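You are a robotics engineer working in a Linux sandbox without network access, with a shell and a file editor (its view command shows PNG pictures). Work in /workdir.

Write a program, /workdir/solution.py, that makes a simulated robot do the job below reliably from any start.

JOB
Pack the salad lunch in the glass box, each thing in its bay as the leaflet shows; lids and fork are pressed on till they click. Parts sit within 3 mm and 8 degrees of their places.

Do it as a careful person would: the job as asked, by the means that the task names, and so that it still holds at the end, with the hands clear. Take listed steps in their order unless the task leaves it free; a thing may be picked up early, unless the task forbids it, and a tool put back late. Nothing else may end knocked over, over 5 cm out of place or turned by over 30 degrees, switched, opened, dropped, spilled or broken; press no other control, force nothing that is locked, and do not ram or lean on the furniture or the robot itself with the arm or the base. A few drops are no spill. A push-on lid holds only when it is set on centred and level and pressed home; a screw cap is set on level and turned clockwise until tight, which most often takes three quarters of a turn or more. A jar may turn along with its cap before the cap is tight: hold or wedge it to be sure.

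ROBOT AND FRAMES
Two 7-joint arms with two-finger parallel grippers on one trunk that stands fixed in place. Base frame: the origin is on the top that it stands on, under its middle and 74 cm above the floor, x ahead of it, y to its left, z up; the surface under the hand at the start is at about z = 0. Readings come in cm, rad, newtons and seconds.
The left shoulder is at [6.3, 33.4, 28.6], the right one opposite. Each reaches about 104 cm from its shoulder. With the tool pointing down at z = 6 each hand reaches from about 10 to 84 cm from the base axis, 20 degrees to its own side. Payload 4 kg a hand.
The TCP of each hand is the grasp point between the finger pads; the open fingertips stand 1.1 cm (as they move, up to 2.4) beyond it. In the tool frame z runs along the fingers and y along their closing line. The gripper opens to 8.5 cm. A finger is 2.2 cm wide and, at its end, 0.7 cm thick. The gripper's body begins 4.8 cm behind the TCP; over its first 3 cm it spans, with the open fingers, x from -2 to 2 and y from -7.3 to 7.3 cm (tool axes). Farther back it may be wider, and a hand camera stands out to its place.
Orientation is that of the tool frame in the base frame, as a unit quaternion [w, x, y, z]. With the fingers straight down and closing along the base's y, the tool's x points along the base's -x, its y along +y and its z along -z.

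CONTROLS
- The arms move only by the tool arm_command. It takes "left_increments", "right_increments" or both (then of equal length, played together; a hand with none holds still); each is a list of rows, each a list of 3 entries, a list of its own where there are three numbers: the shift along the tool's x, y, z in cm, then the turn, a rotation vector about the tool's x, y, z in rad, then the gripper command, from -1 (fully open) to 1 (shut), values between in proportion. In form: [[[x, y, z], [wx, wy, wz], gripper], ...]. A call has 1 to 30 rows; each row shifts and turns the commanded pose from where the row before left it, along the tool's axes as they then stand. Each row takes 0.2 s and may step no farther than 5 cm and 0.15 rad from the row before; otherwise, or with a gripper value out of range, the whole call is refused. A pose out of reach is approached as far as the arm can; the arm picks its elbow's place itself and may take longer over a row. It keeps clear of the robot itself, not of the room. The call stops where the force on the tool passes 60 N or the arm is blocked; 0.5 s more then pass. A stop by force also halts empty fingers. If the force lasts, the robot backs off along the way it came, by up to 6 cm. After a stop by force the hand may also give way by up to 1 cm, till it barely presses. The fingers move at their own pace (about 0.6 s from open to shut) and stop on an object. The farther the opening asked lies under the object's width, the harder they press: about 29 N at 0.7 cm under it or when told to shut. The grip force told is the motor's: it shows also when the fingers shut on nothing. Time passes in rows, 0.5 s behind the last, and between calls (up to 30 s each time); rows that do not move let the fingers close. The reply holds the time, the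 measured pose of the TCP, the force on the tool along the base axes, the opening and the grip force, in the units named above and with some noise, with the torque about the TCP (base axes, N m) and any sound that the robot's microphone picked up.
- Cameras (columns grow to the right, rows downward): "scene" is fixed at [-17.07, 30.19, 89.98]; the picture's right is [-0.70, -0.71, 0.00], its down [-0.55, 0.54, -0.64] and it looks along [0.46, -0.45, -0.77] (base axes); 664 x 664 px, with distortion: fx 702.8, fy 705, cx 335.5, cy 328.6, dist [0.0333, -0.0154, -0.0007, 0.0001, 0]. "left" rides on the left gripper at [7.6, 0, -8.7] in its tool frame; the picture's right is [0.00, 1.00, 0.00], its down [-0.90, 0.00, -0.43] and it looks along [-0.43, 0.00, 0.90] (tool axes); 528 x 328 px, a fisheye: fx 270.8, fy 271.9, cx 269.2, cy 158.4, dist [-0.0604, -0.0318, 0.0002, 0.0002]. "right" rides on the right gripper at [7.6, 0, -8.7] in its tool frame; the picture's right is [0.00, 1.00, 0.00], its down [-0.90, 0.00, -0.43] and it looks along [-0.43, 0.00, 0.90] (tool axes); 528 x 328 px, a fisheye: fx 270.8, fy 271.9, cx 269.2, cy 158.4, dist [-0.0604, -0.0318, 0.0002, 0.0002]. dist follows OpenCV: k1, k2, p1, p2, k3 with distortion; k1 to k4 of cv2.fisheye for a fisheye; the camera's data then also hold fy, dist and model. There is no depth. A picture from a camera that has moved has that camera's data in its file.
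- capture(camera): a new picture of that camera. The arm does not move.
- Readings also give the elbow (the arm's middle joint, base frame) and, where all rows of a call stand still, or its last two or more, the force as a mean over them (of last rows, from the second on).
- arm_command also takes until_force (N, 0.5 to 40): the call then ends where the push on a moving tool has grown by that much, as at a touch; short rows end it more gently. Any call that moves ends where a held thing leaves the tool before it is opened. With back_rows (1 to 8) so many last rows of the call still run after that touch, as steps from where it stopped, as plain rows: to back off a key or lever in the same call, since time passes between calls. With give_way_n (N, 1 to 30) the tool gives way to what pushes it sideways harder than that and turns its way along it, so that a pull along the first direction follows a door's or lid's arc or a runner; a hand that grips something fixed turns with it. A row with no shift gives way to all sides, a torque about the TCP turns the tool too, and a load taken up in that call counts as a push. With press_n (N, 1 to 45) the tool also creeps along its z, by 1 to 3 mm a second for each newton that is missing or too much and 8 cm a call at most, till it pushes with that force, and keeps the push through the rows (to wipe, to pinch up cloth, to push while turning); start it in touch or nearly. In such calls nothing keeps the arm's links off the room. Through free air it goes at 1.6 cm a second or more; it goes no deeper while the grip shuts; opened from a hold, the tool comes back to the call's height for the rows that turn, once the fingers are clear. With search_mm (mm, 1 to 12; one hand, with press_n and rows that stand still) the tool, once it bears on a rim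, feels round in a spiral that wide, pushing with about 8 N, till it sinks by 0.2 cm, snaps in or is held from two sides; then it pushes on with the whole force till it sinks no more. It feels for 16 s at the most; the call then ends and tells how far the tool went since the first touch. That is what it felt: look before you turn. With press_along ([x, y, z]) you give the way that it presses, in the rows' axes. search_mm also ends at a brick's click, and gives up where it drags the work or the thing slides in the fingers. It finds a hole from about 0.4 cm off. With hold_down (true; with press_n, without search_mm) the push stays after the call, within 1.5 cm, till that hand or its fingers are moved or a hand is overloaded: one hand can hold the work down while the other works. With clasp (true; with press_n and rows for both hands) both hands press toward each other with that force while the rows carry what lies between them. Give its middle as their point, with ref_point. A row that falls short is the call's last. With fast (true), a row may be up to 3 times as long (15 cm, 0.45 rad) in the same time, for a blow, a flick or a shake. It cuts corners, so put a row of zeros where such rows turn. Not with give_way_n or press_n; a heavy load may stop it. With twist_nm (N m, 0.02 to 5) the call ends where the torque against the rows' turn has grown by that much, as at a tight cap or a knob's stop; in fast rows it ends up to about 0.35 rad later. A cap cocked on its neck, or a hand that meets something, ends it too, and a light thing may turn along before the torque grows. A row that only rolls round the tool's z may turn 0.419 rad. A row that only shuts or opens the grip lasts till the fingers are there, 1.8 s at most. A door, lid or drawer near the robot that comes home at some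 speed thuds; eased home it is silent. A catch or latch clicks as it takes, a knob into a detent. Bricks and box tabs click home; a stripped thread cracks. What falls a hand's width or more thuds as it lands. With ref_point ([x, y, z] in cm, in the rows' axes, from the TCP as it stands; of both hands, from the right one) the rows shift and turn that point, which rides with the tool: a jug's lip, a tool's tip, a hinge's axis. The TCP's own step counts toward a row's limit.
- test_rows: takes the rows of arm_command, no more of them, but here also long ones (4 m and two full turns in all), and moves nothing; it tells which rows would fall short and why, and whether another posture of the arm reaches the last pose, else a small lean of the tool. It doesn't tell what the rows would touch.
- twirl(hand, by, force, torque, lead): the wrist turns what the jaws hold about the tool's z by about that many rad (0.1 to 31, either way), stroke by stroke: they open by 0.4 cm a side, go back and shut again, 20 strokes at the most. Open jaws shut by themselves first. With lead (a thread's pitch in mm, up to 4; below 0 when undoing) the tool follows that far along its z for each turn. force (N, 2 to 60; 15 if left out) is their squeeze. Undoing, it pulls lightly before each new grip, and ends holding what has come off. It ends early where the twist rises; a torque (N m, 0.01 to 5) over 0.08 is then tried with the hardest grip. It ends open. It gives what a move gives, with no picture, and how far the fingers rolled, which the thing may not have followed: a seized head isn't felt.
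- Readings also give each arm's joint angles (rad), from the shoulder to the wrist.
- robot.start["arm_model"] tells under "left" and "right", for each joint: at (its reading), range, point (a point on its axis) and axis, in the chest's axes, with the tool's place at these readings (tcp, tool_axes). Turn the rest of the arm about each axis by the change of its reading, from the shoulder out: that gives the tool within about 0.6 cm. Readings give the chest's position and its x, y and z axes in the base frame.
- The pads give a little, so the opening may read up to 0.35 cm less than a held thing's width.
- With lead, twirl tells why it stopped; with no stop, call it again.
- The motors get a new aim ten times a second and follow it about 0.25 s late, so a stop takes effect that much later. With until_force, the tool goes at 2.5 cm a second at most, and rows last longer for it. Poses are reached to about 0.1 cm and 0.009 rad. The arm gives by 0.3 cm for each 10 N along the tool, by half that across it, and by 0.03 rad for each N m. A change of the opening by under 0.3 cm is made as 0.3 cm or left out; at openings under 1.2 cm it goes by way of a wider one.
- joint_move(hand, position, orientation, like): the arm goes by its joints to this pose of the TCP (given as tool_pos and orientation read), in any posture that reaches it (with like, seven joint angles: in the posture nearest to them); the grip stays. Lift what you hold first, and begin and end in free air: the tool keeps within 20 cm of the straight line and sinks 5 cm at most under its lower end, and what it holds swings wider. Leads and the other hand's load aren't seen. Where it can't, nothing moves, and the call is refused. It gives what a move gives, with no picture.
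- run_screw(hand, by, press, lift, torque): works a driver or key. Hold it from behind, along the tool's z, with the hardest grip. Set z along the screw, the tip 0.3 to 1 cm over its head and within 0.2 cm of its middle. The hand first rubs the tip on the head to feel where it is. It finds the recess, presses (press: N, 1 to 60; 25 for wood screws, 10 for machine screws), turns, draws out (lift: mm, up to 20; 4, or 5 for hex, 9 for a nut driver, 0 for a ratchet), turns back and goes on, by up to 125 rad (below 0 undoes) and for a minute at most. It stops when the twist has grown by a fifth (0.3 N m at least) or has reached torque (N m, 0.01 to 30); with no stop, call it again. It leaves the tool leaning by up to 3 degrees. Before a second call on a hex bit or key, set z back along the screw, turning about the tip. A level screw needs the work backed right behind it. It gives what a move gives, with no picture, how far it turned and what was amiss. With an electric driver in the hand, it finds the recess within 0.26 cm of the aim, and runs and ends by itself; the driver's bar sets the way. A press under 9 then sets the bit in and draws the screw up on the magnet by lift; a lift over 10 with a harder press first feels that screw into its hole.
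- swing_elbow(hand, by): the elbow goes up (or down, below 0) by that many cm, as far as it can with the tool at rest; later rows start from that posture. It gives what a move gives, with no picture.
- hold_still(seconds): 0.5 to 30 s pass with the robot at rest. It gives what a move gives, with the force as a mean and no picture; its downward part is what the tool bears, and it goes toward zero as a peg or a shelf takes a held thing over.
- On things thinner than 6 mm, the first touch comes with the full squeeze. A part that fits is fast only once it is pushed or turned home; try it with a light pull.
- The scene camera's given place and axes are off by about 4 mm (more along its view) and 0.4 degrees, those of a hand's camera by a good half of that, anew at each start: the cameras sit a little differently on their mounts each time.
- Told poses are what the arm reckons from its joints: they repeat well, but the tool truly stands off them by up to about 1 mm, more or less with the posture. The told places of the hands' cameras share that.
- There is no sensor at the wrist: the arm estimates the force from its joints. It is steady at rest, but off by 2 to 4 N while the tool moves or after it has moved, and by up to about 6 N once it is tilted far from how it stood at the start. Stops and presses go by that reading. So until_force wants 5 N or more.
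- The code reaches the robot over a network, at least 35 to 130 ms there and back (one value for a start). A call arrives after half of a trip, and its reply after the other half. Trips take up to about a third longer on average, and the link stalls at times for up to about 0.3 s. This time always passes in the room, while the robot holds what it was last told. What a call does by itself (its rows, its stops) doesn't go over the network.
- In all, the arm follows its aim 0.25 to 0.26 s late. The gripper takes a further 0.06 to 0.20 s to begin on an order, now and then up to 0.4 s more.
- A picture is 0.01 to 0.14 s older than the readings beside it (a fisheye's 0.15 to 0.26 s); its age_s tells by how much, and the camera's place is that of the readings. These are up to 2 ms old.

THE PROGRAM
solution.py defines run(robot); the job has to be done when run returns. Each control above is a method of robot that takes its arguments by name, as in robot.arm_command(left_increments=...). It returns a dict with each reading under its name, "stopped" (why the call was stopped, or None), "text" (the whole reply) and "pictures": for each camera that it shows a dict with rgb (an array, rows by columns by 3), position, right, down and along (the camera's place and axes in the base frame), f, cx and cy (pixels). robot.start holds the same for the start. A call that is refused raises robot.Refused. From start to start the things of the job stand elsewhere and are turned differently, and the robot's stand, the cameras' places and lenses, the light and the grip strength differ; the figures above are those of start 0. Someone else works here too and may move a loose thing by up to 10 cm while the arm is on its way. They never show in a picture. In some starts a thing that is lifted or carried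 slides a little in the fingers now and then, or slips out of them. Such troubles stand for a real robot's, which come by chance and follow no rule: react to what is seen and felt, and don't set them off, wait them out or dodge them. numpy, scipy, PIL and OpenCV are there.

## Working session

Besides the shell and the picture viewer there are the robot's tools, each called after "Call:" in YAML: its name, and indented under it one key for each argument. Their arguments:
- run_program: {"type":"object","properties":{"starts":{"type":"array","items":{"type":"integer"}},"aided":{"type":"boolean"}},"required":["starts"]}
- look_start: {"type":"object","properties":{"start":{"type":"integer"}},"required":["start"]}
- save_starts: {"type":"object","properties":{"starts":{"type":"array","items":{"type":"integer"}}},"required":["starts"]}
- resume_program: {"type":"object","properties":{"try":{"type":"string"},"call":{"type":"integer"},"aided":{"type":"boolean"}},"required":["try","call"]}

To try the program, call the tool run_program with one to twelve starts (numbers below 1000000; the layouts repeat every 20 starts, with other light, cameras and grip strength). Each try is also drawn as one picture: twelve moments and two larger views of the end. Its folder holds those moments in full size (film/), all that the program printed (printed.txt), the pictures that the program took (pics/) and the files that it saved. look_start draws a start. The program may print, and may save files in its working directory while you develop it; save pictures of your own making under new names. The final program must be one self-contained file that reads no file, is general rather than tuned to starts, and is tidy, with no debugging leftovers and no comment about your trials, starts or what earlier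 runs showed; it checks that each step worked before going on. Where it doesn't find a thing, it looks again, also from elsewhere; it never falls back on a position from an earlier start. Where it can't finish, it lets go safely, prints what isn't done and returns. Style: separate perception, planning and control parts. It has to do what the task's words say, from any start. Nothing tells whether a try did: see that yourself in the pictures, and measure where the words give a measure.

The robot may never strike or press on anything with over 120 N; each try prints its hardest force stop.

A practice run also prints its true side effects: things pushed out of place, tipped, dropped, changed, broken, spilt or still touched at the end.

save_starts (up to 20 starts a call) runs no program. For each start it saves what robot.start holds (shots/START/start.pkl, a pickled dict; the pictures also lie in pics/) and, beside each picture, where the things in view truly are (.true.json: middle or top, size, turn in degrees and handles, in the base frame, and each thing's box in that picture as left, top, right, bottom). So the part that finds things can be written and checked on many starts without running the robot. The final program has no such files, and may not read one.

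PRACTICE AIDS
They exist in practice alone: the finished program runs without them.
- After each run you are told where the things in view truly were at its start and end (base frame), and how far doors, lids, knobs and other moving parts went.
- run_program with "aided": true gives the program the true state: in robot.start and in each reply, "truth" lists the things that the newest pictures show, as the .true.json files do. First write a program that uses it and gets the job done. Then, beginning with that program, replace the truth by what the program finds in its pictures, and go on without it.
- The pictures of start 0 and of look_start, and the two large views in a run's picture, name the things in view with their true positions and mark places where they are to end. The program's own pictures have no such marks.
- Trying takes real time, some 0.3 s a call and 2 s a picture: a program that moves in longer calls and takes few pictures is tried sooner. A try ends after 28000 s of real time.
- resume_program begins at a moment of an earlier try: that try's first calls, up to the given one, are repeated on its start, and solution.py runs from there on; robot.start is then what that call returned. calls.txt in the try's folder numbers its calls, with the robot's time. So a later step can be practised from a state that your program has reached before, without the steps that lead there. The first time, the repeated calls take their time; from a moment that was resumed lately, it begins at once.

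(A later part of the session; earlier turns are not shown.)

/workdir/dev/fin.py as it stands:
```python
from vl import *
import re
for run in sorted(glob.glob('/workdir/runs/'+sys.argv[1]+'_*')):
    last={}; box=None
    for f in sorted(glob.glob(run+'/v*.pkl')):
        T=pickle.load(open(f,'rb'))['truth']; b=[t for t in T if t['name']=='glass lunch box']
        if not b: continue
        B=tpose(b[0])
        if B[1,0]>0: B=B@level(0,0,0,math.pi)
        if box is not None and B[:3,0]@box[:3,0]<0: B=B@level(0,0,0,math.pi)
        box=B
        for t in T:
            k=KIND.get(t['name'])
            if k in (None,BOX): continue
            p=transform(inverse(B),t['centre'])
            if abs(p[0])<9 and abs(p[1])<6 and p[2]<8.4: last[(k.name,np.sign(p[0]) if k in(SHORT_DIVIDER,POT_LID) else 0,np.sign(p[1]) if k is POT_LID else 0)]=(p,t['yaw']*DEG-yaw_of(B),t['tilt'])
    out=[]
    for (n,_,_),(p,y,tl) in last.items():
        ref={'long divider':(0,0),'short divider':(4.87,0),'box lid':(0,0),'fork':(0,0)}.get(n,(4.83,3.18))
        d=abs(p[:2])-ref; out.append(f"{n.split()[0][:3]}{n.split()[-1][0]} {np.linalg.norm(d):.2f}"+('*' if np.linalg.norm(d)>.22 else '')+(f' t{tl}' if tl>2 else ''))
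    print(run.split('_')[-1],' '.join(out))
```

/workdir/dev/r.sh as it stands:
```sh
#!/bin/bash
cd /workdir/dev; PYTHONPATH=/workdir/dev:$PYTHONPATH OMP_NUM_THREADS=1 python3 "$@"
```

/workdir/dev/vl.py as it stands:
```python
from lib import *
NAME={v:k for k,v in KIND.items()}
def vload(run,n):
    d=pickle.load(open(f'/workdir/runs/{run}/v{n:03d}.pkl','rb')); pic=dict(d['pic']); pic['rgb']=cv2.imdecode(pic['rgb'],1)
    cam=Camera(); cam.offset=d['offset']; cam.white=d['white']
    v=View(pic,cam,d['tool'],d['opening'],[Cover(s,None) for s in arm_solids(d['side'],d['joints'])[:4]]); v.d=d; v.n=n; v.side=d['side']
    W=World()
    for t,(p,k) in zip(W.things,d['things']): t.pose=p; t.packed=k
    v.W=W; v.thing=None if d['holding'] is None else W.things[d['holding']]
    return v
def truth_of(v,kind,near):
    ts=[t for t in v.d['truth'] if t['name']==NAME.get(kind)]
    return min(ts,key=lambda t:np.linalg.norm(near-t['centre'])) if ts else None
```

Call:
run_program:
  starts: [21,22,23,24,26,27,28,29,36,37]
  aided: true

```text
start 21: the program ran to its end; ended at 985 s after 486 calls; force stops 0; side effects: none; picture: runs/028_start21/film.png
truly, at the start (base frame, cm): glass lunch box middle [28.2, -1.8, 3.2], turned -170.0 degrees; long divider middle [37.0, 38.9, 3.6], turned -8.0 degrees; short divider middle [36.2, 33.7, 3.6], turned -8.0 degrees; short divider middle [35.5, 28.4, 3.6], turned -8.0 degrees; lettuce chunk middle [44.8, 16.7, 2.8], turned -15.0 degrees; boiled egg half middle [23.1, 18.2, 2.3], turned -51.0 degrees; dressing pot middle [23.1, -16.0, 2.9], turned -90.0 degrees; bacon pot middle [23.1, -23.5, 2.9], turned -90.0 degrees; pot lid middle [13.6, -25.0, 0.6], turned 154.0 degrees; pot lid middle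 [24.2, -31.2, 1.8], turned 83.0 degrees; lunch box lid middle [40.8, -33.8, 2.6], turned 27.0 degrees; travel fork middle [25.9, 34.7, 1.7], turned -96.0 degrees; lunch leaflet middle [60.5, 2.5, 13.3], turned -89.0 degrees; prep board middle [33.5, 28.8, 1.1], turned -98.0 degrees; prep board middle [31.9, -28.0, 0.6], turned -90.0 degrees
truly, at the end (base frame, cm): glass lunch box middle [28.2, -1.8, 3.2], turned -170.0 degrees; long divider middle [28.2, -1.8, 3.1], turned -80.0 degrees; short divider middle [23.4, -2.6, 3.1], turned 10.0 degrees; boiled egg half middle [32.4, 2.0, 1.8], turned -170.0 degrees; dressing pot middle [24.0, -5.8, 2.4], turned -26.0 degrees; pot lid middle [24.0, -5.8, 3.9], turned 2.0 degrees; lunch box lid middle [28.2, -1.8, 7.1], turned -170.0 degrees; travel fork middle [28.2, -1.8, 8.2], turned -171.0 degrees
The lunch is packed.

start 22: the program ran to its end; ended at 1006 s after 506 calls; force stops 0; side effects: none; picture: runs/028_start22/film.png
truly, at the start (base frame, cm): glass lunch box middle [28.9, 10.5, 3.2], turned -90.0 degrees; long divider middle [33.9, 49.1, 3.6], turned 2.0 degrees; short divider middle [34.1, 43.8, 3.6], turned 2.0 degrees; short divider middle [34.4, 38.5, 3.6], turned 2.0 degrees; lettuce chunk middle [39.4, 27.3, 3.1], turned 83.0 degrees; boiled egg half middle [29.1, 25.9, 2.3], turned -133.0 degrees; dressing pot middle [37.0, -3.7, 2.9], turned 81.0 degrees; bacon pot middle [26.9, -9.2, 2.9], turned -116.0 degrees; pot lid middle [8.5, -16.3, 0.6], turned 154.0 degrees; pot lid middle [28.9, -18.9, 1.8], turned -164.0 degrees; lunch box lid middle [42.9, -26.1, 2.4], turned 92.0 degrees; travel fork middle [23.7, 43.0, 1.7], turned -86.0 degrees; prep board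 middle [32.9, -18.0, 0.6], turned -93.0 degrees; lunch leaflet middle [59.0, 14.0, 13.3], turned -93.0 degrees; prep board middle [32.3, 38.6, 1.1], turned -88.0 degrees
truly, at the end (base frame, cm): glass lunch box middle [29.0, 10.5, 3.2], turned -90.0 degrees; long divider middle [29.0, 10.5, 3.1], turned 0.0 degrees; short divider middle [29.0, 5.6, 3.1], turned 90.0 degrees; boiled egg half middle [25.8, 15.3, 1.8], turned -90.0 degrees; bacon pot middle [25.8, 5.6, 2.4], turned 110.0 degrees; lunch box lid middle [29.0, 10.5, 7.1], turned -90.0 degrees; travel fork middle [29.0, 10.5, 8.2], turned -90.0 degrees; prep board middle [32.4, 38.5, 1.1], turned -88.0 degrees
The lunch is packed.

start 23: the program ran to its end; ended at 2098 s after 1118 calls; force stops 0; side effects: none; picture: runs/028_start23/film.png
truly, at the start (base frame, cm): glass lunch box middle [28.4, 4.7, 3.2], turned -162.0 degrees; long divider middle [30.6, 46.3, 3.6], turned -8.0 degrees; short divider middle [29.9, 41.0, 3.6], turned -8.0 degrees; short divider middle [29.2, 35.7, 3.6], turned -8.0 degrees; lettuce chunk middle [37.0, 26.6, 3.1], turned -44.0 degrees; boiled egg half middle [22.8, 23.4, 2.3], turned -3.0 degrees; dressing pot middle [18.1, -11.0, 2.9], turned -90.0 degrees; bacon pot middle [20.0, -26.6, 2.9], turned -1.0 degrees; pot lid middle [8.1, -23.4, 0.6], turned -155.0 degrees; pot lid middle [18.1, -34.6, 1.8], turned -90.0 degrees; lunch box lid middle [31.7, -23.0, 2.6], turned -90.0 degrees; travel fork middle [19.6, 42.0, 1.7], turned -95.0 degrees; lunch leaflet middle [54.4, 4.9, 13.3], turned -90.0 degrees; prep board middle [27.3, 36.1, 1.1], turned -98.0 degrees; prep board middle [26.9, -23.0, 0.6], turned -90.0 degrees
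truly, at the end (base frame, cm): glass lunch box middle [28.4, 4.7, 3.2], turned -162.0 degrees; long divider middle [28.4, 4.7, 3.1], turned -72.0 degrees; short divider middle [23.8, 3.2, 3.1], turned 18.0 degrees; short divider middle [33.0, 6.2, 3.1], turned 18.0 degrees; lettuce chunk middle [33.9, 3.2, 2.6], turned -163.0 degrees; boiled egg half middle [32.0, 9.0, 1.8], turned -162.0 degrees; dressing pot middle [24.8, 0.1, 2.4], turned 24.0 degrees; bacon pot middle [22.9, 5.7, 2.4], turned 10.0 degrees; pot lid middle [24.8, 0.1, 3.9], turned 96.0 degrees; pot lid middle [22.8, 5.7, 4.0], turned 39.0 degrees; lunch box lid middle [31.7, -23.0, 2.6], turned -90.0 degrees; travel fork middle [19.6, 42.0, 1.7], turned -95.0 degrees; prep board middle [27.3, 36.1, 1.1], turned -98.0 degrees
Giving up, since the pot lid is not to be found. Not packed: pot lid, box lid, fork.

start 24: the program ran to its end; ended at 1192 s after 570 calls; force stops 0; side effects: none; picture: runs/028_start24/film.png
truly, at the start (base frame, cm): glass lunch box middle [23.2, 6.8, 3.2], turned -166.0 degrees; long divider middle [33.5, 44.1, 3.6], turned 9.0 degrees; short divider middle [34.3, 38.9, 3.6], turned 9.0 degrees; short divider middle [35.2, 33.7, 3.6], turned 9.0 degrees; lettuce chunk middle [43.7, 19.0, 2.6], turned -140.0 degrees; boiled egg half middle [38.8, 27.4, 2.3], turned 24.0 degrees; dressing pot middle [37.8, -4.0, 2.1], turned 25.0 degrees; bacon pot middle [25.2, -6.0, 2.3], turned -163.0 degrees; pot lid middle [8.6, -21.4, 0.6], turned -29.0 degrees; pot lid middle [23.1, -34.6, 1.8], turned -90.0 degrees; lunch box lid middle [38.7, -29.6, 2.6], turned 77.0 degrees; travel fork middle [24.1, 36.8, 1.7], turned -78.0 degrees; lunch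 leaflet middle [59.6, 7.0, 13.3], turned -87.0 degrees; prep board middle [33.2, 33.5, 1.1], turned -81.0 degrees; prep board middle [31.9, -23.0, 0.6], turned -90.0 degrees
truly, at the end (base frame, cm): glass lunch box middle [23.2, 6.8, 3.2], turned -166.0 degrees; long divider middle [23.2, 6.9, 3.1], turned -76.0 degrees; short divider middle [18.5, 5.6, 3.1], turned -165.0 degrees; dressing pot middle [19.2, 2.5, 2.4], turned 114.0 degrees; bacon pot middle [17.7, 8.8, 2.4], turned 13.0 degrees; pot lid middle [19.2, 2.5, 3.9], turned -104.0 degrees; pot lid middle [17.7, 8.8, 3.9], turned -140.0 degrees; lunch box lid middle [23.2, 6.8, 7.1], turned -166.0 degrees; travel fork middle [23.2, 6.8, 8.2], turned -165.0 degrees; prep board middle [33.2, 33.5, 1.1], turned -80.0 degrees
The lunch is packed.

start 26: the program ran to its end; ended at 1040 s after 510 calls; force stops 0; side effects: none; picture: runs/028_start26/film.png
truly, at the start (base frame, cm): glass lunch box middle [27.1, -0.2, 3.2], turned -93.0 degrees; long divider middle [36.8, 39.5, 3.6], turned -5.0 degrees; short divider middle [36.3, 34.2, 3.6], turned -5.0 degrees; short divider middle [35.9, 28.9, 3.6], turned -5.0 degrees; lettuce chunk middle [42.8, 12.8, 2.7], turned -173.0 degrees; boiled egg half middle [38.8, 21.9, 2.3], turned -103.0 degrees; dressing pot middle [23.1, -16.0, 2.9], turned -90.0 degrees; bacon pot middle [23.1, -23.5, 2.9], turned -90.0 degrees; pot lid middle [18.8, -30.7, 1.5], turned -59.0 degrees; pot lid middle [23.1, -39.6, 1.8], turned -90.0 degrees; lunch box lid middle [36.7, -28.0, 2.6], turned -90.0 degrees; travel fork middle [25.9, 34.8, 1.7], turned -93.0 degrees; lunch leaflet middle [58.8, -3.1, 13.3], turned -90.0 degrees;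 prep board middle [33.9, 29.2, 1.1], turned -95.0 degrees; prep board middle [31.9, -28.0, 0.6], turned -90.0 degrees
truly, at the end (base frame, cm): glass lunch box middle [27.1, -0.2, 3.2], turned -93.0 degrees; bacon pot middle [23.7, -4.6, 2.4], turned -103.0 degrees; pot lid middle [23.7, -4.6, 3.9], turned -77.0 degrees; lunch box lid middle [27.1, -0.2, 7.1], turned -93.0 degrees; travel fork middle [27.1, -0.2, 8.2], turned -93.0 degrees
The lunch is packed.

start 27: the program ran to its end; ended at 1825 s after 847 calls; force stops 0; side effects: none; picture: runs/028_start27/film.png
truly, at the start (base frame, cm): glass lunch box middle [29.1, -9.4, 3.2], turned 9.0 degrees; long divider middle [33.9, 28.5, 3.6], turned 0.0 degrees; short divider middle [33.9, 23.2, 3.6], turned 0.0 degrees; short divider middle [33.9, 17.9, 3.6], turned 0.0 degrees; lettuce chunk middle [37.5, 6.2, 3.1], turned -108.0 degrees; boiled egg half middle [26.0, 2.7, 1.8], turned 125.0 degrees; dressing pot middle [41.8, -26.3, 2.9], turned -178.0 degrees; bacon pot middle [25.8, -32.8, 2.9], turned 69.0 degrees; pot lid middle [16.6, -40.1, 0.6], turned -47.0 degrees; pot lid middle [23.1, -49.6, 1.8], turned -90.0 degrees; lunch box lid middle [39.2, -48.1, 2.6], turned 151.0 degrees; travel fork middle [23.1, 32.6, 1.7], turned 74.0 degrees; lunch leaflet middle [58.5, -5.4, 13.3], turned -86.0 degrees; prep board middle [31.9, -38.0, 0.6], turned -90.0 degrees
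truly, at the end (base frame, cm): glass lunch box middle [29.1, -9.4, 3.2], turned 9.0 degrees; long divider middle [29.1, -9.4, 3.1], turned -81.0 degrees; short divider middle [24.3, -10.2, 3.1], turned -170.0 degrees; short divider middle [33.9, -8.6, 3.1], turned -171.0 degrees; lettuce chunk middle [34.3, -11.8, 2.6], turned -171.0 degrees; boiled egg half middle [33.3, -5.6, 1.8], turned -170.0 degrees; dressing pot middle [24.6, -14.2, 2.4], turned 51.0 degrees; bacon pot middle [23.7, -7.1, 2.4], turned -4.0 degrees; pot lid middle [25.1, -12.6, 4.1], turned 54.0 degrees; pot lid middle [23.1, -49.6, 1.8], turned -90.0 degrees; lunch box lid middle [39.2, -48.1, 2.6], turned 151.0 degrees; travel fork middle [23.1, 32.6, 1.7], turned 74.0 degrees; prep board middle [31.9, -38.0, 0.6], turned -90.0 degrees
Giving up, since the pot lid cannot be gripped where it is. Not packed: pot lid, pot lid, box lid, fork.

start 28: the program ran to its end; ended at 1078 s after 548 calls; force stops 0; side effects: none; picture: runs/028_start28/film.png
truly, at the start (base frame, cm): glass lunch box middle [23.5, 13.3, 3.2], turned -10.0 degrees; long divider middle [33.9, 48.5, 3.6], turned 0.0 degrees; short divider middle [33.9, 43.2, 3.6], turned 0.0 degrees; short divider middle [33.9, 37.9, 3.6], turned 0.0 degrees; lettuce chunk middle [44.5, 34.1, 2.8], turned -20.0 degrees; boiled egg half middle [29.7, 30.2, 2.3], turned 86.0 degrees; dressing pot middle [42.7, -1.3, 2.3], turned -23.0 degrees; bacon pot middle [31.9, -8.2, 2.9], turned 160.0 degrees; pot lid middle [23.3, -18.3, 1.8], turned -97.0 degrees; pot lid middle [22.7, -28.9, 1.8], turned -93.0 degrees; lunch box lid middle [42.4, -21.6, 2.6], turned -180.0 degrees; travel fork middle [23.5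, 42.8, 1.7], turned -88.0 degrees; lunch leaflet middle [58.5, 8.3, 13.3], turned -90.0 degrees; prep board middle [32.1, -17.8, 0.6], turned -93.0 degrees; prep board middle [31.9, 38.0, 1.1], turned -90.0 degrees
truly, at the end (base frame, cm): glass lunch box middle [23.5, 13.3, 3.2], turned -10.0 degrees; long divider middle [23.5, 13.3, 3.1], turned -100.0 degrees; lettuce chunk middle [19.3, 17.2, 2.6], turned -10.0 degrees; dressing pot middle [29.0, 15.5, 2.4], turned -116.0 degrees; pot lid middle [29.0, 15.5, 3.9], turned -63.0 degrees; lunch box lid middle [23.5, 13.3, 7.1], turned 170.0 degrees; travel fork middle [23.5, 13.3, 8.2], turned -10.0 degrees; prep board middle [31.9, 38.0, 1.1], turned -90.0 degrees
The lunch is packed.

start 29: the program ran to its end; ended at 1036 s after 501 calls; force stops 0; side effects: none; picture: runs/028_start29/film.png
truly, at the start (base frame, cm): glass lunch box middle [29.4, -8.2, 3.2], turned -171.0 degrees; long divider middle [34.4, 28.8, 3.6], turned -2.0 degrees; short divider middle [34.2, 23.5, 3.6], turned -2.0 degrees; short divider middle [34.1, 18.2, 3.6], turned -2.0 degrees; lettuce chunk middle [44.8, 13.3, 2.7], turned -84.0 degrees; boiled egg half middle [23.1, 7.2, 2.3], turned 73.0 degrees; dressing pot middle [23.6, -21.6, 2.4], turned 123.0 degrees; bacon pot middle [23.1, -33.5, 2.9], turned -90.0 degrees; pot lid middle [19.0, -42.2, 1.6], turned 82.0 degrees; pot lid middle [23.1, -49.6, 1.8], turned -90.0 degrees; lunch box lid middle [39.9, -46.4, 2.6], turned -125.0 degrees; travel fork middle [23.8, 23.5, 1.7], turned -90.0 degrees; lunch leaflet middle [59.4, -2.1, 13.3], turned -91.0 degrees; prep board middle [31.9, -38.0, 0.6], turned -90.0 degrees; prep board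 middle [32.1, 18.4, 1.1], turned -92.0 degrees
truly, at the end (base frame, cm): glass lunch box middle [29.4, -8.2, 3.2], turned -171.0 degrees; long divider middle [29.4, -8.2, 3.1], turned -81.0 degrees; boiled egg half middle [33.8, -4.4, 1.8], turned -171.0 degrees; dressing pot middle [25.3, -12.3, 2.4], turned 131.0 degrees; bacon pot middle [24.1, -5.9, 2.4], turned -52.0 degrees; pot lid middle [25.3, -12.3, 3.9], turned -117.0 degrees; pot lid middle [24.1, -5.9, 3.9], turned 57.0 degrees; lunch box lid middle [29.4, -8.2, 7.1], turned 9.0 degrees; travel fork middle [29.4, -8.2, 8.2], turned -171.0 degrees; prep board middle [31.9, -38.0, 0.6], turned -90.0 degrees
The lunch is packed.

start 36: the program ran to its end; ended at 1246 s after 622 calls; force stops 0; side effects: none; picture: runs/028_start36/film.png
truly, at the start (base frame, cm): glass lunch box middle [23.9, 3.2, 3.2], turned 9.0 degrees; long divider middle [29.9, 43.0, 3.6], turned -8.0 degrees; short divider middle [29.1, 37.8, 3.6], turned -8.0 degrees; short divider middle [28.3, 32.5, 3.6], turned -8.0 degrees; lettuce chunk middle [28.6, 20.6, 3.1], turned 113.0 degrees; boiled egg half middle [18.5, 20.8, 2.3], turned -122.0 degrees; dressing pot middle [26.5, -9.9, 2.9], turned -134.0 degrees; bacon pot middle [34.8, -14.3, 2.9], turned -9.0 degrees; pot lid middle [8.1, -23.6, 0.6], turned -149.0 degrees; pot lid middle [18.1, -34.6, 1.8], turned -90.0 degrees; lunch box lid middle [32.1, -33.1, 2.6], turned -100.0 degrees; travel fork middle [18.7, 38.9, 1.7], turned -96.0 degrees; lunch leaflet middle [53.2, 12.2, 13.3], turned -92.0 degrees; prep board middle [26.9, -23.0, 0.6], turned -90.0 degrees; prep board middle [26.4, 32.9, 1.1], turned -98.0 degrees
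truly, at the end (base frame, cm): glass lunch box middle [23.9, 3.2, 3.2], turned 9.0 degrees; long divider middle [23.9, 3.2, 3.1], turned -80.0 degrees; short divider middle [19.1, 2.4, 3.1], turned 9.0 degrees; lettuce chunk middle [29.3, 0.8, 2.6], turned -171.0 degrees; dressing pot middle [19.6, -0.7, 2.4], turned -56.0 degrees; pot lid middle [19.6, -0.7, 3.9], turned -102.0 degrees; lunch box lid middle [23.9, 3.2, 7.1], turned 9.0 degrees; travel fork middle [23.9, 3.2, 8.2], turned -171.0 degrees; prep board middle [26.4, 32.9, 1.1], turned -98.0 degrees
The lunch is packed.

start 37: the program ran to its end; ended at 916 s after 469 calls; force stops 0; side effects: none; picture: runs/028_start37/film.png
truly, at the start (base frame, cm): glass lunch box middle [27.7, 9.9, 3.2], turned -86.0 degrees; long divider middle [36.7, 49.2, 3.6], turned -10.0 degrees; short divider middle [35.7, 44.0, 3.6], turned -10.0 degrees; short divider middle [34.8, 38.8, 3.6], turned -10.0 degrees; lettuce chunk middle [44.9, 34.6, 2.8], turned -1.0 degrees; boiled egg half middle [31.3, 27.3, 2.3], turned 38.0 degrees; dressing pot middle [22.6, -5.0, 2.9], turned 115.0 degrees; bacon pot middle [43.2, -8.6, 2.9], turned 131.0 degrees; pot lid middle [19.6, -17.1, 1.8], turned -50.0 degrees; pot lid middle [23.1, -29.6, 1.8], turned -90.0 degrees; lunch box lid middle [40.4, -24.9, 2.5], turned 100.0 degrees; travel fork middle [25.4, 45.4, 1.7], turned -98.0 degrees; lunch leaflet middle [58.9, 9.7, 13.3], turned -92.0 degrees; prep board middle [31.9, -18.0, 0.6], turned -90.0 degrees; prep board middle [32.8, 39.2, 1.1], turned -100.0 degrees
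truly, at the end (base frame, cm): glass lunch box middle [27.8, 9.9, 3.2], turned -86.0 degrees; lunch box lid middle [27.8, 9.9, 7.1], turned -86.0 degrees; travel fork middle [27.8, 9.9, 8.2], turned -85.0 degrees; prep board middle [32.8, 39.2, 1.1], turned -100.0 degrees
The lunch is packed.
```

```bash
cd /workdir/dev; ./r.sh fin.py 028; cd ../runs; for s in 21 22 24 26 28 29 36 37; do echo "== $s"; grep -hE ">>|blocked" 028_start$s/log.txt | cut -c1-110 | grep -v "is packed"; done
```

```text
start21 lond 0.00 shod 0.05 shod 0.05 letl 0.09 egge 0.17 drep 0.03 bacp 0.01 potl 0.03 potl 0.01 boxl 0.00 forf 0.00
start22 lond 0.00 shod 0.07 shod 0.03 letl 0.09 egge 0.04 drep 0.12 bacp 0.07 potl 0.12 potl 0.07 boxl 0.00 forf 0.00
start23 lond 0.00 shod 0.03 shod 0.03 letl 0.08 egge 0.22 drep 0.08 bacp 0.54* potl 0.08 potl 0.53*
start24 lond 0.10 shod 0.03 shod 0.03 letl 0.05 egge 0.15 drep 0.09 bacp 0.09 potl 0.09 potl 0.09 boxl 0.00 forf 0.00
start26 lond 0.00 shod 0.08 shod 0.06 letl 0.05 egge 0.03 drep 0.03 bacp 0.26* potl 0.03 potl 0.26* boxl 0.00 forf 0.00
start27 lond 0.00 shod 0.04 shod 0.04 letl 0.07 egge 0.12 drep 0.93* bacp 0.16 potl 0.75* t31
start28 lond 0.00 shod 0.05 shod 0.11 letl 0.07 egge 0.11 drep 0.21 bacp 0.03 potl 0.21 potl 0.03 boxl 0.00 forf 0.00
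start29 lond 0.00 shod 0.04 shod 0.12 letl 0.13 egge 0.16 drep 0.27* bacp 0.09 potl 0.27* potl 0.09 boxl 0.00 forf 0.00
start36 lond 0.00 shod 0.04 shod 0.04 letl 0.13 egge 0.12 drep 0.03 bacp 0.07 potl 0.03 potl 0.07 boxl 0.00 forf 0.00
start37 lond 0.14 shod 0.07 shod 0.07 letl 0.07 egge 0.01 drep 0.13 bacp 0.14 potl 0.13 potl 0.14 boxl 0.00 forf 0.00
== 21
== 22
== 24
== 26
== 28
#458 >> Trying again, since the arm stopped: stopped in row 7 (right hand): the held thing left the tool; the 
== 29
#338 >> Trying again, since the pot lid has moved.
#346 >> Trying again, since the pot lid is not where it was.
== 36
#253 >> Trying again, since the dressing pot has moved.
#261 >> Trying again, since the dressing pot is not where it was.
#379 >> Trying again, since a move was refused: it found no way there; nothing moved.
== 37
```

```bash
cd /workdir/runs; grep -n "bacon pot" 028_start23/log.txt | head -3 | cut -c1-100; awk '/measure pot lid/{f=1} f' 028_start23/log.txt | grep -vE "follow glass|    touch|heard" | cut -c1-150 | head -70
```

```text
43:#286 measure bacon pot True [53, 54] (0.68, 196) [ 20.04 -26.68   2.9 ] err [ 0.04 -0.08 -0.  ] y
44:#286 plan bacon pot left  w4.3 final cost 0.5+0.2+0.3 lean 0/0 open 6.3/5.0 6.0s
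49:#316 measure bacon pot True [57, 58] (0.73, 200) [22.76  6.19  2.4 ] err [-0.04 -0.01  0.  ] y-0 
#326 measure pot lid True [59, 60] (0.77, 92) [  8.14 -23.41   0.55] err [ 0.04 -0.01 -0.05] y0 t0/0
#326 plan pot lid left  w4.9 final cost 0.4+0.0+0.8 lean 8/8 open 6.9/5.6 4.1s
#338   grip True 4.92 35.8 last look 61 (0.58, 82) err [ 0.04  0.05 -0.05] y0 t0/0
#350   press True [24.9  -0.12  5.81]
#350   let go off [ 0.06 -0.09 -0.02] 4.92 35.5
#360 measure pot lid True [63, 64] (0.72, 47) [24.74  0.07  3.85] err [-0.06 -0.03 -0.05] y0 t0/0
#369 measure pot lid True [65, 66] (0.84, 110) [ 18.12 -34.68   1.75] err [ 0.02 -0.08 -0.05] y0 t0/0
#369 plan pot lid right  w4.9 final cost 1.1+0.2+0.8 lean 24/24 open 6.9/5.6 4.5s
#377   grip True 4.92 35.7 last look 67 (0.78, 78) err [-0.01 -0.09 -0.05] y0 t0/0
#386   ! arm_command stopped in row 12 (right hand): the held thing left the tool; the commanded pose is now the measured one
#386 >> Trying again, since the arm stopped: stopped in row 12 (right hand): the held thing left the tool; the commanded pose is now the measured one.
#387   ! arm_command stopped in row 3 (right hand): the held thing left the tool; the commanded pose is now the measured one
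#387 >> Trying again, since the arm stopped: stopped in row 3 (right hand): the held thing left the tool; the commanded pose is now the measured one.
#418 search pot lid False [74, 75, 76]  
#440 search pot lid False [80, 81, 82]  
#440 >> Trying again, since the pot lid is not to be found.
#470 search pot lid False [88, 89, 90]  
#492 search pot lid False [94, 95, 96]  
#492 >> Trying again, since the pot lid is not to be found.
#522 search pot lid False [102, 103, 104]  
#544 search pot lid False [108, 109, 110]  
#544 >> Trying again, since the pot lid is not to be found.
#574 search pot lid False [116, 117, 118]  
#596 search pot lid False [122, 123, 124]  
#596 >> Trying again, since the pot lid is not to be found.
#626 search pot lid False [130, 131, 132]  
#648 search pot lid False [136, 137, 138]  
#648 >> Trying again, since the pot lid is not to be found.
#678 search pot lid False [144, 145, 146]  
#700 search pot lid False [150, 151, 152]  
#700 >> Trying again, since the pot lid is not to be found.
#730 search pot lid False [158, 159, 160]  
#752 search pot lid False [164, 165, 166]  
#752 >> Trying again, since the pot lid is not to be found.
#782 search pot lid False [172, 173, 174]  
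#804 search pot lid False [178, 179, 180]  
#804 >> Trying again, since the pot lid is not to be found.
#834 search pot lid False [186, 187, 188]  
#856 search pot lid False [192, 193, 194]  
#856 >> Trying again, since the pot lid is not to be found.
#886 search pot lid False [200, 201, 202]  
#908 search pot lid False [206, 207, 208]  
#908 >> Trying again, since the pot lid is not to be found.
#938 search pot lid False [214, 215, 216]  
#960 search pot lid False [220, 221, 222]  
#960 >> Trying again, since the pot lid is not to be found.
#990 search pot lid False [228, 229, 230]  
#1012 search pot lid False [234, 235, 236]  
#1012 >> Trying again, since the pot lid is not to be found.
#1042 search pot lid False [242, 243, 244]  
#1064 search pot lid False [248, 249, 250]  
#1064 >> Trying again, since the pot lid is not to be found.
#1094 search pot lid False [256, 257, 258]  
#1116 search pot lid False [262, 263, 264]  
#1116 >> Trying again, since the pot lid is not to be found.
#1116 >> Giving up, since the pot lid is not to be found. Not packed: pot lid, box lid, fork.
#1118 pictures 264 cpu 85
```

```bash
cd /workdir/runs; awk '/measure pot lid/{f=1} f' 028_start27/log.txt | grep -vE "follow glass" | cut -c1-150 | head -44; echo; for s in 26 28 29; do echo == $s; awk '/measure pot lid/{f=1} /measure box lid/{f=0} f' 028_start$s/log.txt | grep -vE "follow glass" | cut -c1-130; done
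```

```text
#382 measure pot lid True [73, 74] (0.7, 110) [ 16.51 -40.17   0.55] err [-0.09 -0.07 -0.05] y0 t0/0
#382 plan pot lid right  w4.9 final cost 1.1+0.2+0.8 lean 24/24 open 6.9/5.6 2.7s
#387 >> Trying again, since the pot lid has moved.
#395 measure pot lid True [76, 77] (0.46, 51) [ 12.69 -36.03   0.64] err [-0.21  0.17  0.04] y0 t66/0
#401 measure pot lid True [76, 77, 78, 79] (0.84, 94) [ 12.77 -36.19   0.55] err [-0.13  0.01 -0.05] y0 t0/0
#401 plan pot lid right  w4.9 final cost 1.5+0.4+0.8 lean 32/32 open 6.9/5.6 3.0s
#409   grip True 4.91 29.8 last look 80 (0.54, 41) err [-0.1  -0.   -0.05] y0 t0/0
#417     touch [-0.01  0.    1.93] z 8.44
#418     touch [-0.04  0.07  1.46] z 7.97
#421     touch [ 0.02 -0.02  0.99] z 6.35
#422     touch [0.02 0.   0.99] z 6.35
#427   press False [ 24.53 -12.33   6.3 ]
#427   let go off [0.07 0.18 0.35] 4.84 26.8
#437 measure pot lid True [82, 83] (0.76, 89) [ 24.82 -13.77   4.19] err [-0.08 -0.07 -0.11] y0 t18/16
#443 measure pot lid True [82, 83, 84, 85] (0.74, 134) [ 24.83 -13.77   4.19] err [-0.07 -0.07 -0.11] y0 t18/16
#443 plan pot lid right  w4.9 final cost 0.0+1.4+1.0 lean 18/0 open 6.3/5.6 12.3s
#451   grip True 4.95 29.6 last look 86 (0.62, 49) err [-0.06 -0.15 -0.11] y0 t18/16
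#459     touch [-0.02 -0.01  0.05] z 6.22
#461     touch [-0.03 -0.01  1.2 ] z 6.22
#462     touch [-0.04 -0.02  1.2 ] z 6.22
#465   press False [ 24.76 -13.54   5.53]
#465   let go off [ 0.01  0.05 -0.09] 4.99 29.7
#475 measure pot lid True [88, 89] (0.76, 61) [ 24.68 -13.59   4.28] err [-0.12 -0.09 -0.02] y0 t20/18
#481 measure pot lid True [88, 89, 90, 91] (0.77, 116) [ 24.7  -13.63   4.21] err [-0.1  -0.13 -0.09] y0 t16/18
#481 plan pot lid right  w4.9 final cost 0.0+1.4+1.0 lean 16/0 open 6.3/5.6 11.5s
#489   grip True 4.91 29.4 last look 92 (0.61, 48) err [-0.1  -0.24 -0.09] y0 t16/18
#497     touch [-0.07 -0.04  0.08] z 6.29
#499     touch [0.05 0.05 1.22] z 6.28
#500     touch [0.04 0.04 1.21] z 6.27
#505   press False [ 24.8  -13.52   5.91]
#505   let go off [0.01 0.1  0.25] 4.95 29.6
#515 measure pot lid True [94, 95] (0.75, 61) [ 24.74 -13.74   4.2 ] err [-0.06 -0.14 -0.1 ] y0 t16/16
#521 measure pot lid True [94, 95, 96, 97] (0.77, 120) [ 24.76 -13.74   4.19] err [-0.04 -0.14 -0.11] y0 t15/16
#521 plan pot lid right  w4.9 final cost 0.0+1.3+1.0 lean 15/0 open 6.3/5.6 11.6s
#529   grip True 4.91 29.4 last look 98 (0.64, 48) err [-0.03 -0.2  -0.11] y0 t15/16
#538     touch [-0.06  0.02  1.2 ] z 6.21
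#539     touch [-0.07  0.02  1.2 ] z 6.21
#541   press False [ 24.73 -13.53   5.95]
#541   let go off [-0.04  0.04  0.34] 4.91 29.4
#551 measure pot lid True [100, 101] (0.74, 54) [ 24.72 -13.74   4.19] err [-0.08 -0.04 -0.11] y-0 t7/16
#551 plan pot lid right  w4.9 final cost 0.0+1.4+1.0 lean 7/0 open 6.3/5.6 12.8s
#559   grip True 4.91 29.9 last look 102 (0.6, 48) err [-0.08 -0.28 -0.11] y-0 t7/16
#568     touch [-0.05 -0.    1.07] z 6.09
#569     touch [-0.08 -0.    1.06] z 6.08

== 26
#316 measure pot lid True [61, 62] (0.82, 100) [ 18.82 -30.64   1.53] err [0.02 0.06 0.03] y0 t24/24
#322 measure pot lid True [61, 62, 63, 64] (0.84, 192) [ 18.83 -30.64   1.52] err [0.03 0.06 0.02] y-0 t24/24
#322 plan pot lid left  w4.9 final cost 0.7+0.3+0.8 lean 17/24 open 6.9/5.6 4.3s
#333   grip True 4.96 33.5 last look 65 (0.77, 68) err [-0.01 -0.06  0.02] y-0 t24/24
#342     touch [-0.07 -0.05  0.71] z 5.55
#345   press False [29.37 -5.51  5.25]
#345   let go off [-0.03 -0.12 -0.19] 4.92 32.9
#355 measure pot lid True [67, 68] (0.78, 57) [29.98 -5.45  3.85] err [-0.02 -0.05 -0.15] y-0 t0/0
#359     touch [-0.   -0.04  0.56] z 6.93
#361   ! arm_command heard: snap
#361   press True [30.   -5.53  6.72]
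#370 measure pot lid True [69, 70] (0.75, 66) [30.02 -5.52  3.85] err [ 0.02 -0.02 -0.05] y0 t0/0
#370 plan pot lid left  w4.9 final cost 0.0+1.7+1.0 lean 0/0 open 5.8/5.6 14.0s
#378   grip True 4.96 33.2 last look 71 (0.76, 45) err [ 0.03 -0.02 -0.05] y0 t0/0
#387     touch [0.03 0.   0.59] z 5.69
#387   let go off [ 0.03 -0.   -0.01] 4.96 33.6
#397 measure pot lid True [73, 74] (0.75, 67) [29.96 -5.31  3.85] err [-0.04 -0.11 -0.05] y0 t0/0
#406 measure pot lid True [75, 76] (0.78, 111) [ 23.15 -39.54   1.75] err [ 0.05  0.06 -0.05] y0 t0/0
#406 plan pot lid right  w4.9 final cost 0.7+0.1+0.8 lean 16/16 open 6.9/5.6 3.2s
#414   grip True 4.96 33.7 last look 77 (0.72, 77) err [ 0.04  0.1  -0.05] y0 t0/0
#423     touch [0.03 0.03 0.73] z 5.95
#426   ! arm_command heard: snap
#426   press True [24.18 -4.66  5.79]
#426   let go off [ 0.04  0.06 -0.03] 4.96 34.2
#436 measure pot lid True [79, 80] (0.73, 75) [23.73 -4.59  3.85] err [ 0.03  0.01 -0.05] y0 t0/0
== 28
#328 measure pot lid True [63, 64] (0.78, 112) [ 23.33 -18.47   1.75] err [ 0.03 -0.17 -0.05] y-0 t0/0
#328 plan pot lid left  w4.9 final cost 0.0+0.0+0.9 lean 0/0 open 6.9/5.6 3.5s
#336   grip True 4.96 32.6 last look 65 (0.62, 81) err [-0.06 -0.15 -0.05] y-0 t0/0
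#345     touch [ 0.04 -0.03  0.74] z 5.80
#349   press False [28.94 15.42  5.5 ]
#349   let go off [ 0.06 -0.07 -0.16] 4.92 33.2
#359 measure pot lid True [67, 68] (0.75, 70) [29.04 15.47  3.85] err [ 0.14 -0.03 -0.15] y-0 t0/0
#363     touch [-0.02 -0.04  0.52] z 6.89
#365   ! arm_command heard: snap
#365   press True [29.08 15.44  6.72]
#374 measure pot lid True [69, 70] (0.75, 71) [29.07 15.44  3.85] err [ 0.07 -0.06 -0.05] y-0 t0/0
#383 measure pot lid True [71, 72] (0.8, 109) [ 22.78 -29.03   1.75] err [ 0.08 -0.13 -0.05] y0 t0/0
#383 plan pot lid right  w4.9 final cost 0.7+0.1+0.8 lean 16/16 open 6.9/5.6 5.0s
#391   grip True 4.96 32.6 last look 73 (0.76, 78) err [ 0.07 -0.11 -0.05] y0 t0/0
#400     touch [0.06 0.05 0.71] z 5.91
#404   ! arm_command heard: snap
#404   press True [28.1   9.79  5.36]
#404   let go off [ 0.1   0.21 -0.44] 4.92 31.7
#414 measure pot lid True [75, 76] (0.76, 63) [27.99  9.29  3.85] err [ 0.09 -0.11 -0.05] y-0 t0/0
#414 plan pot lid right  w4.9 final cost 0.0+1.7+0.8 lean 0/0 open 5.8/5.6 12.7s
#422   grip True 4.96 32.7 last look 77 (0.59, 49) err [ 0.05 -0.1  -0.05] y-0 t0/0
#431     touch [ 0.01 -0.    0.61] z 5.66
#431   let go off [ 0.01 -0.    0.01] 4.96 32.9
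#441 measure pot lid True [79, 80] (0.7, 59) [27.8   9.23  3.85] err [ 0.1  -0.07 -0.05] y0 t0/0
== 29
#327 measure pot lid True [63, 64] (0.81, 102) [ 19.13 -42.23   1.59] err [ 0.13 -0.03 -0.01] y-0 t27/27
#333 measure pot lid True [63, 64, 65, 66] (0.85, 206) [ 19.14 -42.23   1.59] err [ 0.14 -0.03 -0.01] y-0 t27/27
#333 plan pot lid right  w4.9 final cost 1.5+0.1+0.8 lean 31/32 open 6.9/5.6 2.4s
#338 >> Trying again, since the pot lid has moved.
#346 measure pot lid False [68, 69] (0.0, 106) [ 19.14 -42.23   1.59] err [ 5.14 -2.43  0.99] y-0 t27/0
#346 measure pot lid False [69] (0.0, 53) [ 19.14 -42.23   1.59] err [ 5.14 -2.43  0.99] y-0 t27/0
#346 search pot lid True [69] [ 14.15 -39.85   0.55] err [ 0.15 -0.05 -0.05] y-0 t0/0
#346 >> Trying again, since the pot lid is not where it was.
#353 measure pot lid True [70, 71] (0.67, 100) [ 14.2  -39.89   0.55] err [ 0.2  -0.09 -0.05] y-0 t0/0
#353 plan pot lid right  w4.9 final cost 1.5+0.0+0.8 lean 32/32 open 6.9/5.6 2.6s
#361   grip True 4.91 42.5 last look 72 (0.68, 69) err [ 0.14 -0.11 -0.05] y-0 t0/0
#369     touch [-0.03 -0.04  0.23] z 6.72
#371     touch [ 0.05 -0.06  1.07] z 6.41
#372     touch [-0.    0.1   0.74] z 6.08
#375   ! arm_command heard: snap
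#375   press True [ 24.98 -11.06   5.88]
#375   let go off [ 0.03  0.1  -0.05] 4.91 42.5
#385 measure pot lid True [74, 75] (0.67, 77) [ 25.38 -12.24   3.85] err [ 0.08  0.06 -0.05] y-0 t0/0
#392 measure pot lid True [76, 77] (0.76, 114) [ 23.2  -49.66   1.75] err [ 0.1  -0.06 -0.05] y-0 t0/0
#392 plan pot lid right  w4.9 final cost 0.4+0.1+0.8 lean 8/8 open 6.9/5.6 3.1s
#400   grip True 4.89 42.1 last look 78 (0.77, 81) err [ 0.1  -0.1  -0.05] y-0 t0/0
#409     touch [0.02 0.   0.8 ] z 5.99
#410     touch [ 0.02 -0.01  0.8 ] z 5.99
#413   ! arm_command heard: snap
#413   press True [24.12 -5.58  5.71]
#413   let go off [ 0.06  0.08 -0.08] 4.89 41.9
#423 measure pot lid True [80, 81] (0.71, 46) [24.22 -5.9   3.85] err [ 0.12 -0.   -0.05] y-0 t0/0
```

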